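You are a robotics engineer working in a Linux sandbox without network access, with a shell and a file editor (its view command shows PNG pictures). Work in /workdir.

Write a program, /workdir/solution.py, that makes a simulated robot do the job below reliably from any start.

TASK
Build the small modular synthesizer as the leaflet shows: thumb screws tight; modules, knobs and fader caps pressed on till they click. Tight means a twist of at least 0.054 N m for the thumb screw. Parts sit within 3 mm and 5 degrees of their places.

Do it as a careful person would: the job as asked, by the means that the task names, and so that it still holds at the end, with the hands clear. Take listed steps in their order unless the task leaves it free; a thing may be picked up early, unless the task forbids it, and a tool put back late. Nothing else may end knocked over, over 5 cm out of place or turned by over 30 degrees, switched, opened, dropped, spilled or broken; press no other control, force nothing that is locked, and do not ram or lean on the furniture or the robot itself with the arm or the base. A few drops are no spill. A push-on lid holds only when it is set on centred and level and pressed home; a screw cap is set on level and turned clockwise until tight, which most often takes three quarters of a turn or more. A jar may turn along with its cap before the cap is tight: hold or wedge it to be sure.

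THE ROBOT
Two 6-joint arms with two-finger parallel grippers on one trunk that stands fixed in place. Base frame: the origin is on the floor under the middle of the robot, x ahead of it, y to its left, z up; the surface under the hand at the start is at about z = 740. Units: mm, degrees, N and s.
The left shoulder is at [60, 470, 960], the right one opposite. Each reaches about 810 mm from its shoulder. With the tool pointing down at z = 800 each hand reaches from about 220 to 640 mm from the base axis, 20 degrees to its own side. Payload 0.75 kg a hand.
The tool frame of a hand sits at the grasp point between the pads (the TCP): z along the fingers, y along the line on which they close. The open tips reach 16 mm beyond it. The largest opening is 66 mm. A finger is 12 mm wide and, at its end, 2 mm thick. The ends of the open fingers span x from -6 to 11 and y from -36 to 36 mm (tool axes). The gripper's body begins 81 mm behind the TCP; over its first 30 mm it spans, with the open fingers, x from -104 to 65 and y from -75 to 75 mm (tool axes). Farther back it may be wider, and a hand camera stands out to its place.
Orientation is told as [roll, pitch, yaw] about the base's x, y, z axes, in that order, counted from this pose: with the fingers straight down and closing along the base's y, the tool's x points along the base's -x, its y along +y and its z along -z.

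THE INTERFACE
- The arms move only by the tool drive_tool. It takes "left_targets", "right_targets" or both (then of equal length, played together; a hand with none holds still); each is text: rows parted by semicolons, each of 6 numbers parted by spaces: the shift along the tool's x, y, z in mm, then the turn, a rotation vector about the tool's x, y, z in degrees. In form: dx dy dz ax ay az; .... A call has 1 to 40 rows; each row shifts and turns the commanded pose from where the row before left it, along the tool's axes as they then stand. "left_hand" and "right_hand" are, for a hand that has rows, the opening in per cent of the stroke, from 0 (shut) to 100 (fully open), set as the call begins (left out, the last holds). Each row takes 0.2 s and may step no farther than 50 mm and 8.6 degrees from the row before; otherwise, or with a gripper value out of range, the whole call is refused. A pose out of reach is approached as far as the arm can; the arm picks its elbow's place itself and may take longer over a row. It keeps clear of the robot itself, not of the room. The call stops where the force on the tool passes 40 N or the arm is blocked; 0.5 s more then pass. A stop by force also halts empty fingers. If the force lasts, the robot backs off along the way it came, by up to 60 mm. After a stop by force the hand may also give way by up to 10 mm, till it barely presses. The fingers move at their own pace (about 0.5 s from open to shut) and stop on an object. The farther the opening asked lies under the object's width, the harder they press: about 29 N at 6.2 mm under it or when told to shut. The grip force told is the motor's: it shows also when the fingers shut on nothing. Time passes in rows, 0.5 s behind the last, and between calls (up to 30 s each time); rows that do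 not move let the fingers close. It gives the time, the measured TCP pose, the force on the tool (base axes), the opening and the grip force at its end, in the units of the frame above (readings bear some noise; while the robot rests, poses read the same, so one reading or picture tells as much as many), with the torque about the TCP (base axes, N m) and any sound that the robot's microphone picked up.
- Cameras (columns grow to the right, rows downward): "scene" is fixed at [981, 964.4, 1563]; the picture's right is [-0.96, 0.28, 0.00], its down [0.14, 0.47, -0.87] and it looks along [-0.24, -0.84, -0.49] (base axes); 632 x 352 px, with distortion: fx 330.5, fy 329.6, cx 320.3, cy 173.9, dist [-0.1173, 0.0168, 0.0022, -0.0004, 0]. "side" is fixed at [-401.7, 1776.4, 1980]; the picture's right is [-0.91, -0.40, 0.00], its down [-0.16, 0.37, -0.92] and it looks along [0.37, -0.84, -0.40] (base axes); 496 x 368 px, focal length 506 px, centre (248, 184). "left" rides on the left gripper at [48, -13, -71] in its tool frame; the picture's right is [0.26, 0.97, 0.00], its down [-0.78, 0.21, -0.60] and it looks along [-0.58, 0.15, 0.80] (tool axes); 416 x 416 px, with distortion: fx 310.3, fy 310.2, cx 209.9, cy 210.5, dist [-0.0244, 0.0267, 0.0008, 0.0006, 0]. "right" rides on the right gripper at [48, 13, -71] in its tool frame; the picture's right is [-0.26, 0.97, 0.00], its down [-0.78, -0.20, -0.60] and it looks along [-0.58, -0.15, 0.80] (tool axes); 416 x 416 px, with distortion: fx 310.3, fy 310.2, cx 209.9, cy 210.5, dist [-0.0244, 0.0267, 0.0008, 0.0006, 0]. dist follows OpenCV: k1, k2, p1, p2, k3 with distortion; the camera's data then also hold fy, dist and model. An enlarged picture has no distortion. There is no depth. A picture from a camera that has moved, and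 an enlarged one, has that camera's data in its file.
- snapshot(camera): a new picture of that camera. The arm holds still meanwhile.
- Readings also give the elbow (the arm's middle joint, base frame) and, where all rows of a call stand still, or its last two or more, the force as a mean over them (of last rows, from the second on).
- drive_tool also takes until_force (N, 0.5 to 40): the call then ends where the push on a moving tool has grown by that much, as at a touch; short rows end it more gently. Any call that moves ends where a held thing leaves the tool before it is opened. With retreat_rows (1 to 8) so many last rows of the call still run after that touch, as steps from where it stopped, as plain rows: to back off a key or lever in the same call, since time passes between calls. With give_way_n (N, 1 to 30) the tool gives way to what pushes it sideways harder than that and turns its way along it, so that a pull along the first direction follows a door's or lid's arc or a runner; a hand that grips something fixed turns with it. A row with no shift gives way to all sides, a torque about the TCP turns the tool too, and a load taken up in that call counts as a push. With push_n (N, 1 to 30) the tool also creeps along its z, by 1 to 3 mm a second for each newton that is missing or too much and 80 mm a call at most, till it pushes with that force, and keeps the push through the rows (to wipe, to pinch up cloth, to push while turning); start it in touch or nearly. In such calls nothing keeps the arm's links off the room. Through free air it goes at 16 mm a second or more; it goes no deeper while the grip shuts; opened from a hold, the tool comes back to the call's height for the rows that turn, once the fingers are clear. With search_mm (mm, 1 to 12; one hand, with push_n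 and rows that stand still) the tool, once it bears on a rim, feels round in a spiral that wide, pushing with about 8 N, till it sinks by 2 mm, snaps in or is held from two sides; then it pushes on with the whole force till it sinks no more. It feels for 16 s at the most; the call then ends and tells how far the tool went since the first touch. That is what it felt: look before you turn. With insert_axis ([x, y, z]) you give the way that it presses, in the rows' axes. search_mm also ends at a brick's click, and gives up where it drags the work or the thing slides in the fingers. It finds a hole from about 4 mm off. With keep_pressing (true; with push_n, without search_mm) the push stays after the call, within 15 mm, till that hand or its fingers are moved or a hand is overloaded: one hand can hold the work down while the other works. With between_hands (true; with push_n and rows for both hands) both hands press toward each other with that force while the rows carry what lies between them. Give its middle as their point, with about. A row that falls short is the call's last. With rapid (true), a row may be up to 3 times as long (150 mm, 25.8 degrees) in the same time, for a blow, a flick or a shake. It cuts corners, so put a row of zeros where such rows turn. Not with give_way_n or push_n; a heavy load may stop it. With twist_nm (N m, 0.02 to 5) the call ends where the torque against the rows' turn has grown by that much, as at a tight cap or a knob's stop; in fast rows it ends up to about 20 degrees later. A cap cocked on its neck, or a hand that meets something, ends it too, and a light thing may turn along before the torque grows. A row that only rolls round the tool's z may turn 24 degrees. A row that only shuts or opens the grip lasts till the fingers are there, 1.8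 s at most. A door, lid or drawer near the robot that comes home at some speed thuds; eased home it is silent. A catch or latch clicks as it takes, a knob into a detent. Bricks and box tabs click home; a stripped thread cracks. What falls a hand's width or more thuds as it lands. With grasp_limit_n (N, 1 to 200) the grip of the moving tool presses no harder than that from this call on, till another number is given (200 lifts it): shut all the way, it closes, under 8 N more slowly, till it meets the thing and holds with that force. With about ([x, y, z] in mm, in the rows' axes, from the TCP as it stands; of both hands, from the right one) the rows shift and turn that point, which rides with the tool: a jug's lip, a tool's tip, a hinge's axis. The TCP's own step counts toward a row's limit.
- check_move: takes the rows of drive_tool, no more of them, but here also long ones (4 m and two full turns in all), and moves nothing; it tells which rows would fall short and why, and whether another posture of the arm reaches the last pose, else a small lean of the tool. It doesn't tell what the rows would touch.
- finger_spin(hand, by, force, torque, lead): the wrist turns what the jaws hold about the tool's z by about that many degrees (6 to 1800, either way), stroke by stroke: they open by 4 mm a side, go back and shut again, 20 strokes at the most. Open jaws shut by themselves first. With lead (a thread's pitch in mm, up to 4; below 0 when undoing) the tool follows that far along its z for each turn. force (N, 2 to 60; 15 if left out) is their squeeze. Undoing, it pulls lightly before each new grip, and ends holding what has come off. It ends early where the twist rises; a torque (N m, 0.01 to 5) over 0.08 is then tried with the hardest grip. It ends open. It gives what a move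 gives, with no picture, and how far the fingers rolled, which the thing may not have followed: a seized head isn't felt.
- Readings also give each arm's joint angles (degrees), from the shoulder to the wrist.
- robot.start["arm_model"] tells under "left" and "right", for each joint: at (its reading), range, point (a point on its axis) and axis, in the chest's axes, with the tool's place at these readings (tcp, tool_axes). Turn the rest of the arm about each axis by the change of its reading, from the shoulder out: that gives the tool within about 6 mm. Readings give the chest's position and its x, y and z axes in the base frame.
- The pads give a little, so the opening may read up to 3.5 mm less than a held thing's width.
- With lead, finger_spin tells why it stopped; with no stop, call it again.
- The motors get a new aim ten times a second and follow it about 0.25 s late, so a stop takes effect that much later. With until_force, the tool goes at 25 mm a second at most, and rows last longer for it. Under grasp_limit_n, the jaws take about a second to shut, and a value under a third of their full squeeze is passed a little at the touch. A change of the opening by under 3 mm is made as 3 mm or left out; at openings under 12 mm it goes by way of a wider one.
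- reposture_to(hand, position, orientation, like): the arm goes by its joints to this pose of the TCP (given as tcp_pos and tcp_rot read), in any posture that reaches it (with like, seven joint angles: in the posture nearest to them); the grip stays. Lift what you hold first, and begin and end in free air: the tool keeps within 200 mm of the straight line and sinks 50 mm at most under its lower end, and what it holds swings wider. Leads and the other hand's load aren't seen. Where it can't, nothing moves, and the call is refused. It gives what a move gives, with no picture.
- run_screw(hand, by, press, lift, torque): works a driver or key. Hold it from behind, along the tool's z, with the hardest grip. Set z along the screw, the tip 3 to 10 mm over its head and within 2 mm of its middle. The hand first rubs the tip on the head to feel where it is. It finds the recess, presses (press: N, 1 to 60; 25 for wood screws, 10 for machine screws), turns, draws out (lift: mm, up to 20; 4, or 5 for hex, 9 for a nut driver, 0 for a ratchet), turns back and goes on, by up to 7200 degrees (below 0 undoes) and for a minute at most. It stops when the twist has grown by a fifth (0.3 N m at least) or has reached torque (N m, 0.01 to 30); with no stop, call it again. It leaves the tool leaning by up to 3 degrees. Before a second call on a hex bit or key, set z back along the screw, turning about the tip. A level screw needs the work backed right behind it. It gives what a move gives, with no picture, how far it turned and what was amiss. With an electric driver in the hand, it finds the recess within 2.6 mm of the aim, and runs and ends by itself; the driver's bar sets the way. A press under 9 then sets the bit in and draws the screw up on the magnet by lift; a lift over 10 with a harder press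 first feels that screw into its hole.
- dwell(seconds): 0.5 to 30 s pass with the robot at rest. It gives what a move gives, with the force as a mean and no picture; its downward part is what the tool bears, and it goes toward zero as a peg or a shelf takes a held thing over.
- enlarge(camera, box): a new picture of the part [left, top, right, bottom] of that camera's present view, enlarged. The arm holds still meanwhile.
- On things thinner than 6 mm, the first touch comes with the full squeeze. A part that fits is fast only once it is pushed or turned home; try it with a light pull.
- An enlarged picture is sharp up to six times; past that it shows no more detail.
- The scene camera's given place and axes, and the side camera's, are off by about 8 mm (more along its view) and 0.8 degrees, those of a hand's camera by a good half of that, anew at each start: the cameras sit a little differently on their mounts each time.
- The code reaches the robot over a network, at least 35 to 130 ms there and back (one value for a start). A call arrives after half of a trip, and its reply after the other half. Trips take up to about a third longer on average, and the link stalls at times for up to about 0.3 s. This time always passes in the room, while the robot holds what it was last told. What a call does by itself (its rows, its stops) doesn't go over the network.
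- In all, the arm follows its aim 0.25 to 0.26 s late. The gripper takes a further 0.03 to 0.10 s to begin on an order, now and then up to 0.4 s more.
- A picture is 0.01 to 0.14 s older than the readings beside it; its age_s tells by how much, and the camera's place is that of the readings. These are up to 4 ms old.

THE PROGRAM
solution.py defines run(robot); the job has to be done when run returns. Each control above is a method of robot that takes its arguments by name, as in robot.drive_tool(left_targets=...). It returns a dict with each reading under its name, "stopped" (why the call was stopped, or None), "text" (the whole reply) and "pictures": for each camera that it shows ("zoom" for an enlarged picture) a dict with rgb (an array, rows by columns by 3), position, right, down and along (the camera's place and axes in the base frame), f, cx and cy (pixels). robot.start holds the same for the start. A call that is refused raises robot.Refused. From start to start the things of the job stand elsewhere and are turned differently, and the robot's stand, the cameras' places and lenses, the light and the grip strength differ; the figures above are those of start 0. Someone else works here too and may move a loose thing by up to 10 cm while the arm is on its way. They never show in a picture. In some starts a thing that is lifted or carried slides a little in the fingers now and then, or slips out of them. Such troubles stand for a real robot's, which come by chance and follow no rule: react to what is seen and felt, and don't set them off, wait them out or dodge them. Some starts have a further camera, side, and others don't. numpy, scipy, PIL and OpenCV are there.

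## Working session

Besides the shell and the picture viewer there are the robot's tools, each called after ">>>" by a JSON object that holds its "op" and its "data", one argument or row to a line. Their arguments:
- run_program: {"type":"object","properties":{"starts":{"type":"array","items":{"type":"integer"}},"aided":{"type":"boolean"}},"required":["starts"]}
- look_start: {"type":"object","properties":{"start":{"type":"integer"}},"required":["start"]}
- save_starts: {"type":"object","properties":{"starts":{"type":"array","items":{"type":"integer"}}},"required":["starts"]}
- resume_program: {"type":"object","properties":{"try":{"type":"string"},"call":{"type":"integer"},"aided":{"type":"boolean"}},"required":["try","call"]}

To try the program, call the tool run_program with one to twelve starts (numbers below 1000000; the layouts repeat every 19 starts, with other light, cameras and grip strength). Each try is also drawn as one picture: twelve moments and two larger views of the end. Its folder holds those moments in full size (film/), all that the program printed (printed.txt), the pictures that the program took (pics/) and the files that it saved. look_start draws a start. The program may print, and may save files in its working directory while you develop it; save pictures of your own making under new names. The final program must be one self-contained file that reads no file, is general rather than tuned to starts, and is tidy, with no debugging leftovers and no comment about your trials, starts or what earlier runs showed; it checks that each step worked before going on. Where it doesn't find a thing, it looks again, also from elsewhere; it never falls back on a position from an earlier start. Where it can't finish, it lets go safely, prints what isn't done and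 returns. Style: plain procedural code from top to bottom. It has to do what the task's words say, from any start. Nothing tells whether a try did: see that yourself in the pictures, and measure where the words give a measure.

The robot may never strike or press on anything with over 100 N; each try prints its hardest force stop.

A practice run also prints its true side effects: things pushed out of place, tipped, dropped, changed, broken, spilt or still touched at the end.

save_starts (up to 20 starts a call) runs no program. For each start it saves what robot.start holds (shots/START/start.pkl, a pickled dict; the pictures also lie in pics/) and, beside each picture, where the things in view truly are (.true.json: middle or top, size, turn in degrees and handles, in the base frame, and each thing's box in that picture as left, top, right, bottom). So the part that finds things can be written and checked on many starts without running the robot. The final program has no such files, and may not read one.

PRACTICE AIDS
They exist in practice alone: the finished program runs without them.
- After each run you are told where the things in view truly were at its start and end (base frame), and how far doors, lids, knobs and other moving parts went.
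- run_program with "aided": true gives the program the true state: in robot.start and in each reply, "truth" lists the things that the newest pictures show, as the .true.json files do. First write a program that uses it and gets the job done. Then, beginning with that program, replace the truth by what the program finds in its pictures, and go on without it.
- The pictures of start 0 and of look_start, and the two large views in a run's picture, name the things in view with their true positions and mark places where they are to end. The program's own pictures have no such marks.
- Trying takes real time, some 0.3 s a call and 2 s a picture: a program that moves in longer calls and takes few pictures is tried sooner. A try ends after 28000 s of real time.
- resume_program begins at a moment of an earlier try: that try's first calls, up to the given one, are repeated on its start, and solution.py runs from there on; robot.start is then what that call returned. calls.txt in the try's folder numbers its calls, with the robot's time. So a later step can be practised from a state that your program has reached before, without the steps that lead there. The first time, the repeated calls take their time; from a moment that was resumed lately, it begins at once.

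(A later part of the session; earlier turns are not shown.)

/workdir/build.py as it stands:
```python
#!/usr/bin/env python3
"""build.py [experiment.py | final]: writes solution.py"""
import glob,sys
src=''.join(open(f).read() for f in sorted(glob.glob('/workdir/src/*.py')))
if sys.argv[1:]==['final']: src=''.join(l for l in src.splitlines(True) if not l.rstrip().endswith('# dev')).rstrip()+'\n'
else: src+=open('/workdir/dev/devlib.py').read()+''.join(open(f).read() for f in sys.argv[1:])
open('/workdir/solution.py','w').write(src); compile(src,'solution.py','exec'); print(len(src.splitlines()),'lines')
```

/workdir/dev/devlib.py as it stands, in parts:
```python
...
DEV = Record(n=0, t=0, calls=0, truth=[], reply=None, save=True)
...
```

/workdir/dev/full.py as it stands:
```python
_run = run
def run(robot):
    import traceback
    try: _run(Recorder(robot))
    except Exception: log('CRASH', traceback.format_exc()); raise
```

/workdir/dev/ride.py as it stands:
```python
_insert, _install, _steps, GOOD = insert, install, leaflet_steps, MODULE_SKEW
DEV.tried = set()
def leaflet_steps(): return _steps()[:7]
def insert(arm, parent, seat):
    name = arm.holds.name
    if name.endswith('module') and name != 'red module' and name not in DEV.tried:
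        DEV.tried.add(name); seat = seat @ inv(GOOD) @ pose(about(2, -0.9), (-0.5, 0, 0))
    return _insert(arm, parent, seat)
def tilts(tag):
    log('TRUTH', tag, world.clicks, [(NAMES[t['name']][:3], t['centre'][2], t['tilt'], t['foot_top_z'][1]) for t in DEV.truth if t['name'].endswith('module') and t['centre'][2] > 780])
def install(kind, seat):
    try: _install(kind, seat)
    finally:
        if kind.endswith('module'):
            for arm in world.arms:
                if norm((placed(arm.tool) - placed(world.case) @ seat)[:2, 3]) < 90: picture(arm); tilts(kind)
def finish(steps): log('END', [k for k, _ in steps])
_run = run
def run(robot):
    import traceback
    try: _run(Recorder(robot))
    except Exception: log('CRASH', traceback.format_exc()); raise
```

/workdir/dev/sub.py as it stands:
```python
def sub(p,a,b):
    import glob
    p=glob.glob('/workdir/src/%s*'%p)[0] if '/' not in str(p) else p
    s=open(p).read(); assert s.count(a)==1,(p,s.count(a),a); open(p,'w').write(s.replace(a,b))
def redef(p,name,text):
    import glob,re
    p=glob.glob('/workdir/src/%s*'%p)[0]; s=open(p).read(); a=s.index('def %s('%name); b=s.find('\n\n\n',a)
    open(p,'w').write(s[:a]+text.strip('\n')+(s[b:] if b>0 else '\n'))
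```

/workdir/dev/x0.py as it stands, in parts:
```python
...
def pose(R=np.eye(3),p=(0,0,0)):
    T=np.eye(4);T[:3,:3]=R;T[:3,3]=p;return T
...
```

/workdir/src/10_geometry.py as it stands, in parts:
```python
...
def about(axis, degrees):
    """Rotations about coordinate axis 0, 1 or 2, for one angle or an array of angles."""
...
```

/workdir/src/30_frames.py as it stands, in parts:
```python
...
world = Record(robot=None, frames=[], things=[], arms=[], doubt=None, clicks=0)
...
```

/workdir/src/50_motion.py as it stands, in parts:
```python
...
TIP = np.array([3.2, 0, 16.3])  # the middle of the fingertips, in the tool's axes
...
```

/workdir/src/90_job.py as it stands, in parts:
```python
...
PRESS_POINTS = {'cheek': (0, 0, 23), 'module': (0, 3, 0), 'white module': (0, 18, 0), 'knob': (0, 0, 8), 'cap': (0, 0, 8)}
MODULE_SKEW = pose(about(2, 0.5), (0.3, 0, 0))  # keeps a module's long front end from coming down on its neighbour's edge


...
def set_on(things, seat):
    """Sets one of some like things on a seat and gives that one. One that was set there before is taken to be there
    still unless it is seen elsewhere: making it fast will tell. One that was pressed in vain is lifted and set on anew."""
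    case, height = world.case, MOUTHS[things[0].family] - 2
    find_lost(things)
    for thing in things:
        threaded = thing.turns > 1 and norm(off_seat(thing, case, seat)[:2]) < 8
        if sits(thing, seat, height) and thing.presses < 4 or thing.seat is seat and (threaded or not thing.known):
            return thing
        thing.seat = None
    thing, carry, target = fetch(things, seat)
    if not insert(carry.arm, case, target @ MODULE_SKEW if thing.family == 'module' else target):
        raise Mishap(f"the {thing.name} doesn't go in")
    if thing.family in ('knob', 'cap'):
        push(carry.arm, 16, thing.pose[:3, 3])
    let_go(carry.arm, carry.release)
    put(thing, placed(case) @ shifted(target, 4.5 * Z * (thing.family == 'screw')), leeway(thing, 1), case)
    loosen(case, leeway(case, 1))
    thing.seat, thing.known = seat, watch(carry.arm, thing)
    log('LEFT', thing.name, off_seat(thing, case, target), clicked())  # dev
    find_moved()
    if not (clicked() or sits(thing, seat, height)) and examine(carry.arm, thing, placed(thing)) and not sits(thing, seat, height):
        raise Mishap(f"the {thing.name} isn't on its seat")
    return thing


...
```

```bash
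cd /workdir; for f in runs/040_*/log.txt; do echo "== $f"; sed -n '/STEP.*blue/,$p' $f | grep -a "LEFT\|PRESSED\|heard\|MISHAP\|TRUTH\|END\|CRASH" | sed 's/ \. .*F /F /' | cut -c1-170; done
```

```text
== runs/040_start133/log.txt
 562.2 LEFT blue module [ 0.37  0.25  0.98 -0.63 -0.03  0.54] False
 572.8   F [-2.  2. 17.] w 0.0 24.7 heard: snap
 572.8 PRESSED True left [ 1.64 -1.52  0.71] [-1.77  2.13 17.25]
 575.4 TRUTH blue module 1 [('red', 783.0, 0, 804.0), ('blu', 783.0, 0, 804.0)]
 610.2 LEFT yellow module [ 4.94  0.8   0.05  0.01 -0.01 -2.15] False
 615.8 TRUTH yellow module 0 [('red', 783.0, 0, 804.0), ('blu', 783.0, 0, 804.0), ('yel', 789.0, 13, 815.0)]
 615.8 MISHAP the yellow module isn't on its seat
 649.9 LEFT yellow module [ 0.11  0.23  1.17 -0.6  -0.13  0.04] False
 660.0   F [-3.  5. 18.] w 0.0 25.0 heard: snap
 660.0 PRESSED True left [-0.12 -0.39  0.55] [-3.2   5.04 17.58]
 662.7 TRUTH yellow module 1 [('red', 783.0, 0, 804.0), ('blu', 783.0, 0, 804.0), ('yel', 783.0, 0, 804.0)]
 693.3 LEFT green module [ 0.28  0.27  0.52 -0.85  0.2  -0.84] False
 704.6   F [ 1. -1. 20.] w 0.0 24.1 heard: snap
 704.6 PRESSED True left [-0.19  0.52  0.59] [ 0.62 -1.28 19.78]
 707.3 TRUTH green module 1 [('red', 783.0, 0, 804.0), ('blu', 783.0, 0, 804.0), ('yel', 783.0, 0, 804.0), ('gre', 783.0, 0, 804.0)]
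 741.3 LEFT white module [ 0.06  0.42  0.24  0.27  0.27 -0.65] False
 756.5 PRESSED False left [-3.17 -0.3  -7.39] [  9.53 -14.24  33.59]
 770.5   F [-2.  4. 19.] w 0.0 22.8 heard: snap
 770.5 PRESSED True left [ 0.6  -0.2   0.23] [-2.44  4.16 18.52]
 773.2 TRUTH white module 1 [('red', 783.0, 0, 804.0), ('blu', 783.0, 0, 804.0), ('yel', 783.0, 0, 804.0), ('gre', 783.0, 0, 804.0), ('whi', 783.0, 0, 804.0)]
 773.2 END []
== runs/040_start134/log.txt
 593.6 LEFT blue module [ 0.12  0.45  0.37 -0.63  0.19 -0.72] False
 601.6   F [ 2. -3. 14.] w 0.0 18.0 heard: snap
 601.6 PRESSED True left [ 0.78 -1.17 -0.31] [ 2.17 -2.56 13.51]
 604.3 TRUTH blue module 1 [('red', 783.0, 0, 804.0), ('blu', 783.0, 0, 804.0)]
 643.9 LEFT yellow module [ 0.02  0.19  0.3  -0.52 -0.42  0.11] False
 656.3   F [-0.  1. 24.] w 0.0 18.0 heard: snap
 656.3 PRESSED True left [ 0.04 -0.68 -0.76] [-0.28  0.9  23.8 ]
 659.0 TRUTH yellow module 1 [('red', 783.0, 0, 804.0), ('blu', 783.0, 0, 804.0), ('yel', 783.0, 0, 804.0)]
 693.6 LEFT green module [-0.96  0.2   0.88  0.51 -0.55  1.53] False
 706.4   F [-1.  2. 23.] w 0.0 17.7 heard: snap
 706.4 PRESSED True left [-0.57 -0.6  -0.53] [-0.74  1.76 22.82]
 709.1 TRUTH green module 1 [('red', 783.0, 0, 804.0), ('blu', 783.0, 0, 804.0), ('yel', 783.0, 0, 804.0), ('gre', 783.0, 0, 804.0)]
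 741.8 LEFT white module [-0.38  0.42  0.97 -0.18 -0.24  0.4 ] False
 759.5   F [-1. -1. 22.] w 0.0 19.6 heard: snap
 759.5 PRESSED True right [ 0.61  0.04 -0.02] [-0.88 -0.72 21.63]
 762.4 TRUTH white module 1 [('red', 783.0, 0, 804.0), ('blu', 783.0, 0, 804.0), ('yel', 783.0, 0, 804.0), ('gre', 783.0, 0, 804.0), ('whi', 783.0, 0, 804.0)]
 762.4 END []
== runs/040_start136/log.txt
 568.1 LEFT blue module [-0.54  0.06  1.42 -0.63  0.23 -0.66] False
 578.0   F [-0. -0. 20.] w 0.0 23.8 heard: snap
 578.0 PRESSED True left [-0.03 -0.98 -0.51] [-0.08 -0.13 19.86]
 580.6 TRUTH blue module 1 [('red', 783.0, 0, 804.0), ('blu', 783.0, 0, 804.0)]
 616.0 LEFT yellow module [ 0.19  0.23  0.68 -0.47 -0.41 -0.41] False
 625.6   F [ 0. -0. 19.] w 0.0 23.8 heard: snap
 625.6 PRESSED True left [ 0.22 -0.07 -0.26] [ 0.06 -0.5  18.6 ]
 628.2 TRUTH yellow module 1 [('red', 783.0, 0, 804.0), ('blu', 783.0, 0, 804.0), ('yel', 783.0, 0, 804.0)]
 662.0 LEFT green module [-0.04  0.01  0.93 -0.21 -0.17 -0.11] False
 674.3   F [-1.  1. 23.] w 0.0 23.8 heard: snap
 674.3 PRESSED True left [0.26 0.07 0.19] [-0.57  0.56 23.46]
 677.1 TRUTH green module 1 [('red', 783.0, 0, 804.0), ('blu', 783.0, 0, 804.0), ('yel', 783.0, 0, 804.0), ('gre', 783.0, 0, 804.0)]
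 720.4 LEFT white module [-0.06 -0.35  0.81 -0.79 -0.49  0.19] False
 737.3   F [ 0. -0. 23.] w 0.0 24.1 heard: snap
 737.3 PRESSED True right [-1.05 -0.46 -0.35] [ 0.13 -0.17 23.03]
 739.9 TRUTH white module 1 [('red', 783.0, 0, 804.0), ('blu', 783.0, 0, 804.0), ('yel', 783.0, 0, 804.0), ('gre', 783.0, 0, 804.0), ('whi', 783.0, 0, 804.0)]
 739.9 END []
== runs/040_start140/log.txt
 573.3 LEFT blue module [-0.39 -0.09  1.33 -0.73  0.25 -0.04] False
 582.9   F [ 0.  1. 18.] w 0.0 24.4 heard: snap
 582.9 PRESSED True left [ 0.05 -0.27 -0.06] [ 0.07  0.64 18.31]
 585.4 TRUTH blue module 1 [('red', 783.0, 0, 804.0), ('blu', 783.0, 0, 804.0)]
 617.5 LEFT yellow module [-0.11 -0.01  1.05 -0.03  0.31  0.09] False
 628.7   F [ 2. -4. 22.] w 0.0 24.1 heard: snap
 628.7 PRESSED True left [-0.62 -0.03 -0.53] [ 2.25 -3.62 21.65]
 631.2 TRUTH yellow module 1 [('red', 783.0, 0, 804.0), ('blu', 783.0, 0, 804.0), ('yel', 783.0, 0, 804.0)]
 664.1 LEFT green module [-0.09  0.16  1.26 -0.83  0.35 -0.72] False
 675.2   F [ 3. -7. 18.] w 0.0 24.7 heard: snap
 675.2 PRESSED True left [-0.38  1.88 -0.45] [ 3.17 -6.55 18.09]
 677.7 TRUTH green module 1 [('red', 783.0, 0, 804.0), ('blu', 783.0, 0, 804.0), ('yel', 783.0, 0, 804.0), ('gre', 783.0, 0, 804.0)]
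 711.2 LEFT white module [ 0.22  0.75  1.07 -0.    0.13 -0.87] False
 721.5   F [ 2. -3. 21.] w 0.0 24.3 heard: snap
 721.5 PRESSED True left [ 0.4  -1.81 -0.76] [ 1.7  -3.31 21.43]
 723.9 TRUTH white module 1 [('red', 783.0, 0, 804.0), ('blu', 783.0, 0, 804.0), ('yel', 783.0, 0, 804.0), ('gre', 783.0, 0, 804.0), ('whi', 783.0, 0, 804.0)]
 723.9 END []
== runs/040_start141/log.txt
 554.9 LEFT blue module [ 0.   -0.11  1.22 -0.35 -0.13  0.02] False
 565.1   F [ 2. -2. 19.] w 0.0 21.9 heard: snap
 565.1 PRESSED True left [ 0.23 -0.57  0.03] [ 1.73 -1.89 19.11]
 568.0 TRUTH blue module 1 [('red', 783.0, 0, 804.0), ('blu', 783.0, 0, 804.0)]
 605.1 LEFT yellow module [-0.12 -0.19  0.56  0.13 -0.02  0.26] False
 614.3   F [ 4. -4. 17.] w 0.0 22.3 heard: snap
 614.3 PRESSED True left [ 0.45 -0.84  0.28] [ 3.56 -3.89 17.01]
 617.0 TRUTH yellow module 1 [('red', 783.0, 0, 804.0), ('blu', 783.0, 0, 804.0), ('yel', 783.0, 0, 804.0)]
 653.5 LEFT green module [ 0.15  0.02  1.08 -0.26  0.03 -0.68] False
 663.9   F [-4.  8. 16.] w 0.0 22.1 heard: snap
 663.9 PRESSED True left [-0.52  0.36  0.16] [-4.14  7.51 16.28]
 666.5 TRUTH green module 1 [('red', 783.0, 0, 804.0), ('blu', 783.0, 0, 804.0), ('yel', 783.0, 0, 804.0), ('gre', 783.0, 0, 804.0)]
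 704.8 LEFT white module [ 0.51  0.44  0.91 -0.11 -0.35 -0.28] False
 716.4   F [ 2. -4. 22.] w 0.0 21.5 heard: snap
 716.4 PRESSED True left [ 0.02 -1.35 -0.62] [ 2.25 -3.73 21.95]
 719.1 TRUTH white module 1 [('red', 783.0, 0, 804.0), ('blu', 783.0, 0, 804.0), ('yel', 783.0, 0, 804.0), ('gre', 783.0, 0, 804.0), ('whi', 783.0, 0, 804.0)]
 719.1 END []
== runs/040_start146/log.txt
 605.3 LEFT blue module [ 0.03  0.41  0.43 -0.71  0.09 -0.65] False
 616.6   F [ 0. -1. 18.] w 0.0 21.5 heard: snap
 616.6 PRESSED True left [ 0.27 -0.16  0.06] [ 0.38 -1.4  18.49]
 619.2 TRUTH blue module 1 [('red', 783.0, 0, 804.0), ('blu', 783.0, 0, 804.0)]
 657.9 LEFT yellow module [ 0.37  0.4   0.79 -0.46 -0.34 -0.3 ] False
 668.5   F [-1.  1. 14.] w 0.0 21.5 heard: snap
 668.5 PRESSED True left [-0.32  0.35 -0.1 ] [-0.67  0.83 14.47]
 671.4 TRUTH yellow module 1 [('red', 783.0, 0, 804.0), ('blu', 783.0, 0, 804.0), ('yel', 783.0, 0, 804.0)]
 706.4 LEFT green module [ 0.53  0.32  0.21 -0.39 -0.88 -0.42] False
 723.7   F [-1.  1. 23.] w 0.0 23.0 heard: snap
 723.7 PRESSED True right [ 0.55  0.28 -0.77] [-0.63  0.52 23.05]
 726.4 TRUTH green module 1 [('red', 783.0, 0, 804.0), ('blu', 783.0, 0, 804.0), ('yel', 783.0, 0, 804.0), ('gre', 783.0, 0, 804.0)]
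 774.9 LEFT white module [ 0.19 -0.42  0.91  0.17  0.17  0.63] False
 790.9   F [-1. -1. 19.] w 0.0 22.7 heard: snap
 790.9 PRESSED True right [ 0.29  1.3  -0.41] [-0.89 -0.69 19.09]
 793.5 TRUTH white module 1 [('red', 783.0, 0, 804.0), ('blu', 783.0, 0, 804.0), ('yel', 783.0, 0, 804.0), ('gre', 783.0, 0, 804.0), ('whi', 783.0, 0, 804.0)]
 793.5 END []
```

```bash
cd /workdir; python3 - <<'EOF'
exec(open('dev/sub.py').read())
sub('90',"MODULE_SKEW = pose(about(2, 0.5), (0.3, 0, 0))  # keeps a module's long front end from coming down on its neighbour's edge\n","")
sub('90',"target @ MODULE_SKEW if thing.family == 'module' else target","target")
EOF
cat > dev/reseat.py <<'EOF'
_insert, _install, _push = insert, install, push
DEV.inserts, DEV.key = {}, None
def insert(arm, parent, seat):
    went = _insert(arm, parent, seat)
    DEV.inserts[DEV.key] = DEV.inserts.get(DEV.key, 0) + (went and parent is world.case)
    return went
def push(arm, most, point=TIP):
    if DEV.key[0] not in ('green module', 'blue knob', 'cap') or DEV.inserts.get(DEV.key, 0) > 1: _push(arm, most, point)
def install(kind, seat):
    DEV.key = (kind, id(seat)); _install(kind, seat)
EOF
cat dev/full.py >> dev/reseat.py; python3 build.py dev/reseat.py
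```

```text
2260 lines
```

>>> {"op": "run_program", "data": {
  "starts": [134,135,140,146,147,149],
  "aided": true
}}

```text
start 134: the program ran to its end; ended at 2874 s after 2161 calls; force stops 0; side effects: none; picture: runs/041_start134/film.png
truly, at the start (base frame, mm): small synthesizer case middle [474.0, 35.0, 762.0], turned -78.0 degrees; walnut cheek middle [538.0, -255.0, 772.0], turned 0.0 degrees; walnut cheek middle [694.0, -315.0, 763.0], turned -9.0 degrees; oscillator module middle [429.0, 310.0, 773.0], turned 0.0 degrees; filter module middle [562.0, 310.0, 773.0], turned 0.0 degrees; envelope module middle [626.0, 310.0, 773.0], turned 0.0 degrees; mixer module middle [360.0, 310.0, 773.0], turned 0.0 degrees; output module middle [498.0, 310.0, 773.0], turned 0.0 degrees; thumb screw middle [511.0, -299.0, 756.0], turned 99.0 degrees; thumb screw middle [475.0, -219.0, 763.0], turned -90.0 degrees; thumb screw middle [475.0, -255.0, 763.0], turned -90.0 degrees; thumb screw middle [475.0, -291.0, 763.0], turned -90.0 degrees; thumb screw middle [509.0, -201.0, 756.0], turned -77.0 degrees; red topped knob middle [365.0, -230.0, 757.0], turned -90.0 degrees; red topped knob middle [443.0, -271.0, 757.0], turned -56.0 degrees; blue topped knob middle [589.0, -368.0, 748.0], turned 15.0 degrees
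truly, at the end (base frame, mm): small synthesizer case middle [470.0, 35.0, 762.0], turned -78.0 degrees; walnut cheek middle [499.0, -102.0, 771.0], turned -78.0 degrees; walnut cheek middle [441.0, 173.0, 771.0], turned 102.0 degrees; oscillator module middle [449.0, 131.0, 783.0], turned -78.0 degrees; filter module middle [460.0, 78.0, 783.0], turned -78.0 degrees; envelope module middle [471.0, 30.0, 783.0], turned -77.0 degrees; mixer module middle [481.0, -17.0, 783.0], turned -78.0 degrees; output module middle [491.0, -65.0, 783.0], turned -77.0 degrees; thumb screw middle [435.0, -77.0, 788.0], turned -106.0 degrees; thumb screw middle [394.0, 119.0, 788.0], turned -111.0 degrees; thumb screw middle [405.0, 66.0, 788.0], turned -139.0 degrees; thumb screw middle [415.0, 19.0, 788.0], turned -130.0 degrees; thumb screw middle [425.0, -29.0, 788.0], turned 155.0 degrees; red topped knob middle [469.0, 135.0, 797.0], turned 4.0 degrees; red topped knob middle [436.0, 128.0, 797.0], turned 48.0 degrees; blue topped knob middle [447.0, 75.0, 797.0], turned 4.0 degrees
Mishap: the green module isn't fast
Mishap: the green module isn't fast
Mishap: the blue knob isn't fast
Mishap: the blue knob isn't fast
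Mishap: the cap isn't fast
Mishap: the cap isn't fast
Mishap: the cap isn't fast
Mishap: the cap isn't fast
The synthesizer is built.

start 135: the program ran to its end; ended at 2547 s after 1993 calls; force stops 0; side effects: none; picture: runs/041_start135/film.png
truly, at the start (base frame, mm): small synthesizer case middle [520.0, 35.0, 762.0], turned -74.0 degrees; walnut cheek middle [538.0, -255.0, 772.0], turned 0.0 degrees; walnut cheek middle [680.0, -264.0, 768.0], turned 104.0 degrees; oscillator module middle [429.0, 328.0, 773.0], turned 1.0 degrees; filter module middle [562.0, 331.0, 773.0], turned 1.0 degrees; envelope module middle [625.0, 332.0, 773.0], turned 1.0 degrees; mixer module middle [360.0, 326.0, 773.0], turned 1.0 degrees; output module middle [498.0, 329.0, 773.0], turned 1.0 degrees; thumb screw middle [505.0, -213.0, 755.0], turned -9.0 degrees; thumb screw middle [475.0, -219.0, 763.0], turned -90.0 degrees; thumb screw middle [504.0, -249.0, 755.0], turned 54.0 degrees; thumb screw middle [475.0, -291.0, 763.0], turned -90.0 degrees; thumb screw middle [503.0, -337.0, 755.0], turned 42.0 degrees; red topped knob middle [356.0, -322.0, 757.0], turned 177.0 degrees; red topped knob middle [430.0, -284.0, 757.0], turned 42.0 degrees; blue topped knob middle [571.0, -256.0, 757.0], turned -166.0 degrees
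truly, at the end (base frame, mm): small synthesizer case middle [514.0, 32.0, 762.0], turned -74.0 degrees; walnut cheek middle [554.0, -102.0, 771.0], turned 107.0 degrees; walnut cheek middle [475.0, 167.0, 771.0], turned 107.0 degrees; oscillator module middle [486.0, 126.0, 783.0], turned -73.0 degrees; filter module middle [502.0, 74.0, 783.0], turned -74.0 degrees; envelope module middle [515.0, 27.0, 783.0], turned -74.0 degrees; mixer module middle [529.0, -19.0, 783.0], turned -73.0 degrees; output module middle [543.0, -66.0, 783.0], turned -73.0 degrees; thumb screw middle [461.0, 11.0, 788.0], turned 40.0 degrees; thumb screw middle [432.0, 110.0, 788.0], turned -99.0 degrees; thumb screw middle [475.0, -36.0, 788.0], turned -96.0 degrees; thumb screw middle [447.0, 58.0, 788.0], turned -108.0 degrees; thumb screw middle [488.0, -82.0, 788.0], turned 102.0 degrees; red topped knob middle [473.0, 122.0, 797.0], turned -69.0 degrees; red topped knob middle [506.0, 131.0, 797.0], turned 145.0 degrees; blue topped knob middle [488.0, 70.0, 797.0], turned -67.0 degrees
Mishap: the green module isn't fast
Mishap: the green module isn't fast
Mishap: the blue knob isn't fast
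Mishap: the blue knob isn't fast
Mishap: the blue knob isn't fast
Mishap: the blue knob isn't fast
Mishap: the cap isn't fast
Mishap: the cap isn't fast
Mishap: the cap isn't fast
Mishap: the cap isn't fast
The synthesizer is built.

start 140: the program ran to its end; ended at 2759 s after 2160 calls; force stops 0; side effects: none; picture: runs/041_start140/film.png
truly, at the start (base frame, mm): small synthesizer case middle [433.0, 38.0, 762.0], turned -81.0 degrees; walnut cheek middle [438.0, -255.0, 772.0], turned 0.0 degrees; walnut cheek middle [598.0, -295.0, 751.0], turned 0.0 degrees; oscillator module middle [337.0, 329.0, 773.0], turned 5.0 degrees; filter module middle [470.0, 340.0, 773.0], turned 5.0 degrees; envelope module middle [592.0, 367.0, 763.0], turned 155.0 degrees; mixer module middle [269.0, 324.0, 773.0], turned 5.0 degrees; output module middle [406.0, 335.0, 773.0], turned 5.0 degrees; thumb screw middle [405.0, -305.0, 755.0], turned -3.0 degrees; thumb screw middle [375.0, -219.0, 763.0], turned -90.0 degrees; thumb screw middle [375.0, -255.0, 763.0], turned -90.0 degrees; thumb screw middle [375.0, -291.0, 763.0], turned -90.0 degrees; yellow topped knob middle [320.0, -330.0, 757.0], turned -90.0 degrees; knob board middle [380.0, -255.0, 750.0], turned -90.0 degrees; module holder middle [403.0, 335.0, 757.0], turned 5.0 degrees; synthesizer leaflet middle [718.0, 46.0, 873.0], turned -86.0 degrees
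truly, at the end (base frame, mm): small synthesizer case middle [427.0, 36.0, 762.0], turned -81.0 degrees; walnut cheek middle [450.0, -102.0, 771.0], turned -81.0 degrees; walnut cheek middle [404.0, 175.0, 771.0], turned -81.0 degrees; oscillator module middle [411.0, 132.0, 783.0], turned -81.0 degrees; filter module middle [420.0, 79.0, 783.0], turned -80.0 degrees; envelope module middle [428.0, 31.0, 783.0], turned -80.0 degrees; mixer module middle [435.0, -17.0, 783.0], turned -81.0 degrees; output module middle [443.0, -65.0, 783.0], turned -81.0 degrees; thumb screw middle [363.0, 70.0, 788.0], turned 159.0 degrees; thumb screw middle [371.0, 22.0, 788.0], turned -1.0 degrees; thumb screw middle [379.0, -26.0, 788.0], turned 24.0 degrees; red topped knob middle [431.0, 136.0, 797.0], turned -55.0 degrees; red topped knob middle [397.0, 130.0, 797.0], turned 35.0 degrees; blue topped knob middle [406.0, 77.0, 797.0], turned -56.0 degrees; blue topped knob middle [439.0, 83.0, 797.0], turned -177.0 degrees; yellow topped knob middle [447.0, 34.0, 797.0], turned 169.0 degrees
Mishap: the green module isn't fast
Mishap: the green module isn't fast
Mishap: the grasp of the screw failed
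Mishap: the grasp of the screw failed
Mishap: the blue knob isn't fast
Mishap: the blue knob isn't fast
Mishap: the blue knob isn't fast
Mishap: the blue knob isn't fast
Mishap: the cap isn't fast
Mishap: the cap isn't fast
Mishap: the grasp of the cap failed
The synthesizer is built.

start 146: the program ran to its end; ended at 3454 s after 2491 calls; force stops 0; side effects: none; picture: runs/041_start146/film.png
truly, at the start (base frame, mm): small synthesizer case middle [419.0, -81.0, 762.0], turned -90.0 degrees; walnut cheek middle [488.0, -355.0, 772.0], turned 0.0 degrees; walnut cheek middle [635.0, -302.0, 763.0], turned -178.0 degrees; oscillator module middle [376.0, 241.0, 773.0], turned 9.0 degrees; filter module middle [507.0, 262.0, 773.0], turned 9.0 degrees; envelope module middle [630.0, 339.0, 759.0], turned -142.0 degrees; mixer module middle [308.0, 230.0, 773.0], turned 9.0 degrees; output module middle [444.0, 252.0, 773.0], turned 9.0 degrees; thumb screw middle [455.0, -363.0, 755.0], turned 80.0 degrees; thumb screw middle [454.0, -285.0, 755.0], turned 68.0 degrees; thumb screw middle [404.0, -360.0, 755.0], turned -168.0 degrees; thumb screw middle [425.0, -391.0, 763.0], turned -90.0 degrees; thumb screw middle [406.0, -430.0, 756.0], turned -8.0 degrees; red topped knob middle [315.0, -330.0, 757.0], turned -90.0 degrees; red topped knob middle [370.0, -380.0, 757.0], turned -90.0 degrees; blue topped knob middle [365.0, -482.0, 748.0], turned 166.0 degrees
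truly, at the end (base frame, mm): small synthesizer case middle [418.0, -86.0, 762.0], turned -87.0 degrees; walnut cheek middle [425.0, -226.0, 771.0], turned -88.0 degrees; walnut cheek middle [412.0, 55.0, 771.0], turned 92.0 degrees; oscillator module middle [414.0, 12.0, 783.0], turned -87.0 degrees; filter module middle [416.0, -42.0, 783.0], turned -87.0 degrees; envelope module middle [418.0, -91.0, 783.0], turned -87.0 degrees; mixer module middle [421.0, -139.0, 783.0], turned -87.0 degrees; output module middle [423.0, -188.0, 783.0], turned -87.0 degrees; thumb screw middle [361.0, -93.0, 788.0], turned 57.0 degrees; thumb screw middle [359.0, -45.0, 788.0], turned -90.0 degrees; thumb screw middle [364.0, -142.0, 788.0], turned -139.0 degrees; thumb screw middle [357.0, 9.0, 788.0], turned -95.0 degrees; thumb screw middle [366.0, -191.0, 788.0], turned -2.0 degrees; red topped knob middle [434.0, 13.0, 797.0], turned -20.0 degrees; red topped knob middle [400.0, 11.0, 797.0], turned -101.0 degrees; blue topped knob middle [402.0, -43.0, 797.0], turned -28.0 degrees
Mishap: the green module isn't fast
Mishap: the green module isn't fast
Mishap: the screw doesn't go into the rack
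Mishap: the screw couldn't be grasped where it lay
Mishap: the screw couldn't be grasped where it lay
Mishap: the blue knob isn't fast
Mishap: the blue knob isn't fast
Mishap: the blue knob isn't fast
Mishap: the blue knob isn't fast
Mishap: the cap isn't fast
Mishap: the cap isn't fast
Mishap: the cap isn't fast
Mishap: the cap isn't fast
The synthesizer is built.

start 147: the program ran to its end; ended at 2551 s after 1958 calls; force stops 0; side effects: none; picture: runs/041_start147/film.png
truly, at the start (base frame, mm): small synthesizer case middle [399.0, -8.0, 762.0], turned -116.0 degrees; walnut cheek middle [438.0, -305.0, 772.0], turned 0.0 degrees; walnut cheek middle [556.0, -353.0, 769.0], turned -128.0 degrees; oscillator module middle [327.0, 267.0, 773.0], turned 6.0 degrees; filter module middle [459.0, 281.0, 773.0], turned 6.0 degrees; envelope module middle [597.0, 352.0, 759.0], turned 147.0 degrees; mixer module middle [258.0, 259.0, 773.0], turned 6.0 degrees; output module middle [395.0, 274.0, 773.0], turned 6.0 degrees; thumb screw middle [404.0, -271.0, 755.0], turned -110.0 degrees; thumb screw middle [403.0, -223.0, 755.0], turned -19.0 degrees; thumb screw middle [346.0, -237.0, 755.0], turned -102.0 degrees; thumb screw middle [375.0, -377.0, 763.0], turned -90.0 degrees; red topped knob middle [265.0, -280.0, 757.0], turned -90.0 degrees; red topped knob middle [320.0, -330.0, 757.0], turned -90.0 degrees; blue topped knob middle [320.0, -230.0, 757.0], turned -90.0 degrees; yellow topped knob middle [320.0, -380.0, 757.0], turned -90.0 degrees
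truly, at the end (base frame, mm): small synthesizer case middle [397.0, -14.0, 762.0], turned -115.0 degrees; walnut cheek middle [337.0, -141.0, 771.0], turned 65.0 degrees; walnut cheek middle [456.0, 114.0, 771.0], turned -115.0 degrees; oscillator module middle [438.0, 75.0, 783.0], turned -115.0 degrees; filter module middle [415.0, 26.0, 783.0], turned -115.0 degrees; envelope module middle [394.0, -18.0, 783.0], turned -114.0 degrees; mixer module middle [374.0, -62.0, 783.0], turned -115.0 degrees; output module middle [353.0, -107.0, 783.0], turned -115.0 degrees; thumb screw middle [322.0, -39.0, 788.0], turned -94.0 degrees; thumb screw middle [386.0, 99.0, 788.0], turned -142.0 degrees; thumb screw middle [343.0, 6.0, 788.0], turned -123.0 degrees; thumb screw middle [302.0, -83.0, 788.0], turned -64.0 degrees; thumb screw middle [363.0, 50.0, 788.0], turned 155.0 degrees; red topped knob middle [456.0, 67.0, 797.0], turned 137.0 degrees; red topped knob middle [425.0, 81.0, 797.0], turned 46.0 degrees; blue topped knob middle [402.0, 32.0, 797.0], turned -176.0 degrees
Mishap: the green module isn't fast
Mishap: the green module isn't fast
Mishap: the grasp of the screw failed
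Mishap: the grasp of the screw failed
Mishap: the blue knob isn't fast
Mishap: the blue knob isn't fast
Mishap: the cap isn't fast
Mishap: the cap isn't fast
The synthesizer is built.

start 149: the program ran to its end; ended at 1898 s after 1458 calls; force stops 0; side effects: none; picture: runs/041_start149/film.png
truly, at the start (base frame, mm): small synthesizer case middle [498.0, -10.0, 762.0], turned -97.0 degrees; walnut cheek middle [488.0, -305.0, 772.0], turned 0.0 degrees; walnut cheek middle [652.0, -310.0, 763.0], turned -162.0 degrees; oscillator module middle [384.0, 270.0, 773.0], turned 4.0 degrees; filter module middle [516.0, 279.0, 773.0], turned 4.0 degrees; envelope module middle [580.0, 284.0, 773.0], turned 4.0 degrees; mixer module middle [315.0, 265.0, 773.0], turned 4.0 degrees; output module middle [453.0, 275.0, 773.0], turned 4.0 degrees; thumb screw middle [449.0, -230.0, 756.0], turned -173.0 degrees; thumb screw middle [425.0, -269.0, 763.0], turned -90.0 degrees; thumb screw middle [459.0, -344.0, 756.0], turned -70.0 degrees; thumb screw middle [425.0, -341.0, 763.0], turned -90.0 degrees; thumb screw middle [450.0, -387.0, 756.0], turned 129.0 degrees; red topped knob middle [315.0, -280.0, 757.0], turned -90.0 degrees; red topped knob middle [370.0, -330.0, 757.0], turned -90.0 degrees; blue topped knob middle [370.0, -230.0, 757.0], turned -90.0 degrees
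truly, at the end (base frame, mm): small synthesizer case middle [494.0, -11.0, 762.0], turned -97.0 degrees; walnut cheek middle [475.0, -150.0, 771.0], turned 83.0 degrees; walnut cheek middle [512.0, 129.0, 771.0], turned -97.0 degrees; oscillator module middle [506.0, 86.0, 783.0], turned -97.0 degrees; filter module middle [499.0, 33.0, 783.0], turned -97.0 degrees; envelope module middle [493.0, -15.0, 783.0], turned -97.0 degrees; mixer module middle [487.0, -64.0, 783.0], turned -98.0 degrees; output module middle [481.0, -112.0, 783.0], turned -97.0 degrees; thumb screw middle [437.0, -8.0, 788.0], turned 148.0 degrees; thumb screw middle [277.0, -161.0, 746.0], turned -151.0 degrees; thumb screw middle [443.0, 40.0, 788.0], turned -62.0 degrees; thumb screw middle [443.0, -387.0, 755.0], turned 66.0 degrees; red topped knob middle [307.0, -282.0, 757.0], turned -90.0 degrees; red topped knob middle [362.0, -332.0, 757.0], turned -90.0 degrees; blue topped knob middle [360.0, -419.0, 748.0], turned 132.0 degrees; blue topped knob middle [363.0, -233.0, 757.0], turned -90.0 degrees
Mishap: the green module isn't fast
Mishap: the green module isn't fast
Mishap: the screw doesn't go into the rack
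Mishap: the grasp of the screw failed
Mishap: the grasp of the screw failed
Mishap: the grasp of the screw failed
Mishap: the grasp of the screw failed
Mishap: the grasp of the screw failed
Mishap: the grasp of the screw failed
Mishap: the grasp of the screw failed
Mishap: the grasp of the screw failed
Mishap: the grasp of the screw failed
Mishap: the grasp of the screw failed
Not done: screw, screw, red knob, red knob, blue knob, blue knob, yellow knob, white knob, cap, cap
```

```bash
cd /workdir; for f in runs/041_*/log.txt; do echo "== $f snaps $(grep -ac snap $f) pops $(grep -ac pop $f)"; grep -a "STEP\|LEFT\|PRESSED\|MISHAP\|CRASH\|GRIP" $f | python3 -c "
import sys
o=[];on=False
for l in sys.stdin:
    w=l.split()
    if w[1]=='STEP':
        k=' '.join(w[2:]); on=any(x in k for x in ('green module','blue knob','cap'))
        if on: o.append(('\n' if k!=last else '| ')+(k if k!=last else ''))
        last=k
    elif w[1]=='CRASH': o.append(l)
    elif on: o.append({'LEFT':'L'+w[-1][0],'PRESSED':'P'+w[2][0],'GRIP':'G','MISHAP':'('+' '.join(w[-2:])+')'}[w[1]])
print(' '.join(o))"; done
```

```text
== runs/041_start134/log.txt snaps 13 pops 1

5 green module G LF PF PF (isn't fast) |  PF PF (isn't fast) |  G LF PT 
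14 blue knob G LF PF PF (isn't fast) |  PF PF (isn't fast) |  G LF PT 
15 blue knob G LF PF PT 
18 cap G LF PF PF (isn't fast) |  PF PF (isn't fast) |  G LT 
19 cap G G LF PF PF (isn't fast) |  PF PF (isn't fast) |  G LT
== runs/041_start135/log.txt snaps 13 pops 0

5 green module G LF PF PF (isn't fast) |  PF PF (isn't fast) |  G LF PT 
14 blue knob G LF PF PF (isn't fast) |  PF PF (isn't fast) |  G LF PT 
15 blue knob G LF PF PF (isn't fast) |  PF PF (isn't fast) |  G LT 
18 cap G LF PF PF (isn't fast) |  PF PF (isn't fast) |  G LF PT 
19 cap G G LF PF PF (isn't fast) |  PF PF (isn't fast) |  G LT
== runs/041_start140/log.txt snaps 13 pops 0

5 green module G LF PF PF (isn't fast) |  PF PF (isn't fast) |  G LF PT 
14 blue knob G LF PF PF (isn't fast) |  PF PF (isn't fast) |  G LT 
15 blue knob G G LF PF PF (isn't fast) |  PF PF (isn't fast) |  G LT 
18 cap G LF PF PF (isn't fast) |  PF PF (isn't fast) |  G LT 
19 cap G G (cap failed) |  G G LF PF PF
== runs/041_start146/log.txt snaps 13 pops 0

5 green module G LF PF PF (isn't fast) |  PF PF (isn't fast) |  G LF PT 
14 blue knob G LF PF PF (isn't fast) |  PF PF (isn't fast) |  G LT 
15 blue knob G G LF PF PF (isn't fast) |  PF PF (isn't fast) |  G LF PT 
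18 cap G G LF PF PF (isn't fast) |  PF PF (isn't fast) |  G LF PT 
19 cap G G LF PF PF (isn't fast) |  PF PF (isn't fast) |  G LT
== runs/041_start147/log.txt snaps 13 pops 0

5 green module G LF PF PF (isn't fast) |  PF PF (isn't fast) |  G LF PT 
14 blue knob G LT 
15 blue knob G LF PF PF (isn't fast) |  PF PF (isn't fast) |  G LF PT 
18 cap G LF PF PF (isn't fast) |  PF PF (isn't fast) |  G LF PT 
19 cap G LF PF PT
== runs/041_start149/log.txt snaps 5 pops 0

5 green module G LF PF PF (isn't fast) |  PF PF (isn't fast) |  G LF PT
```

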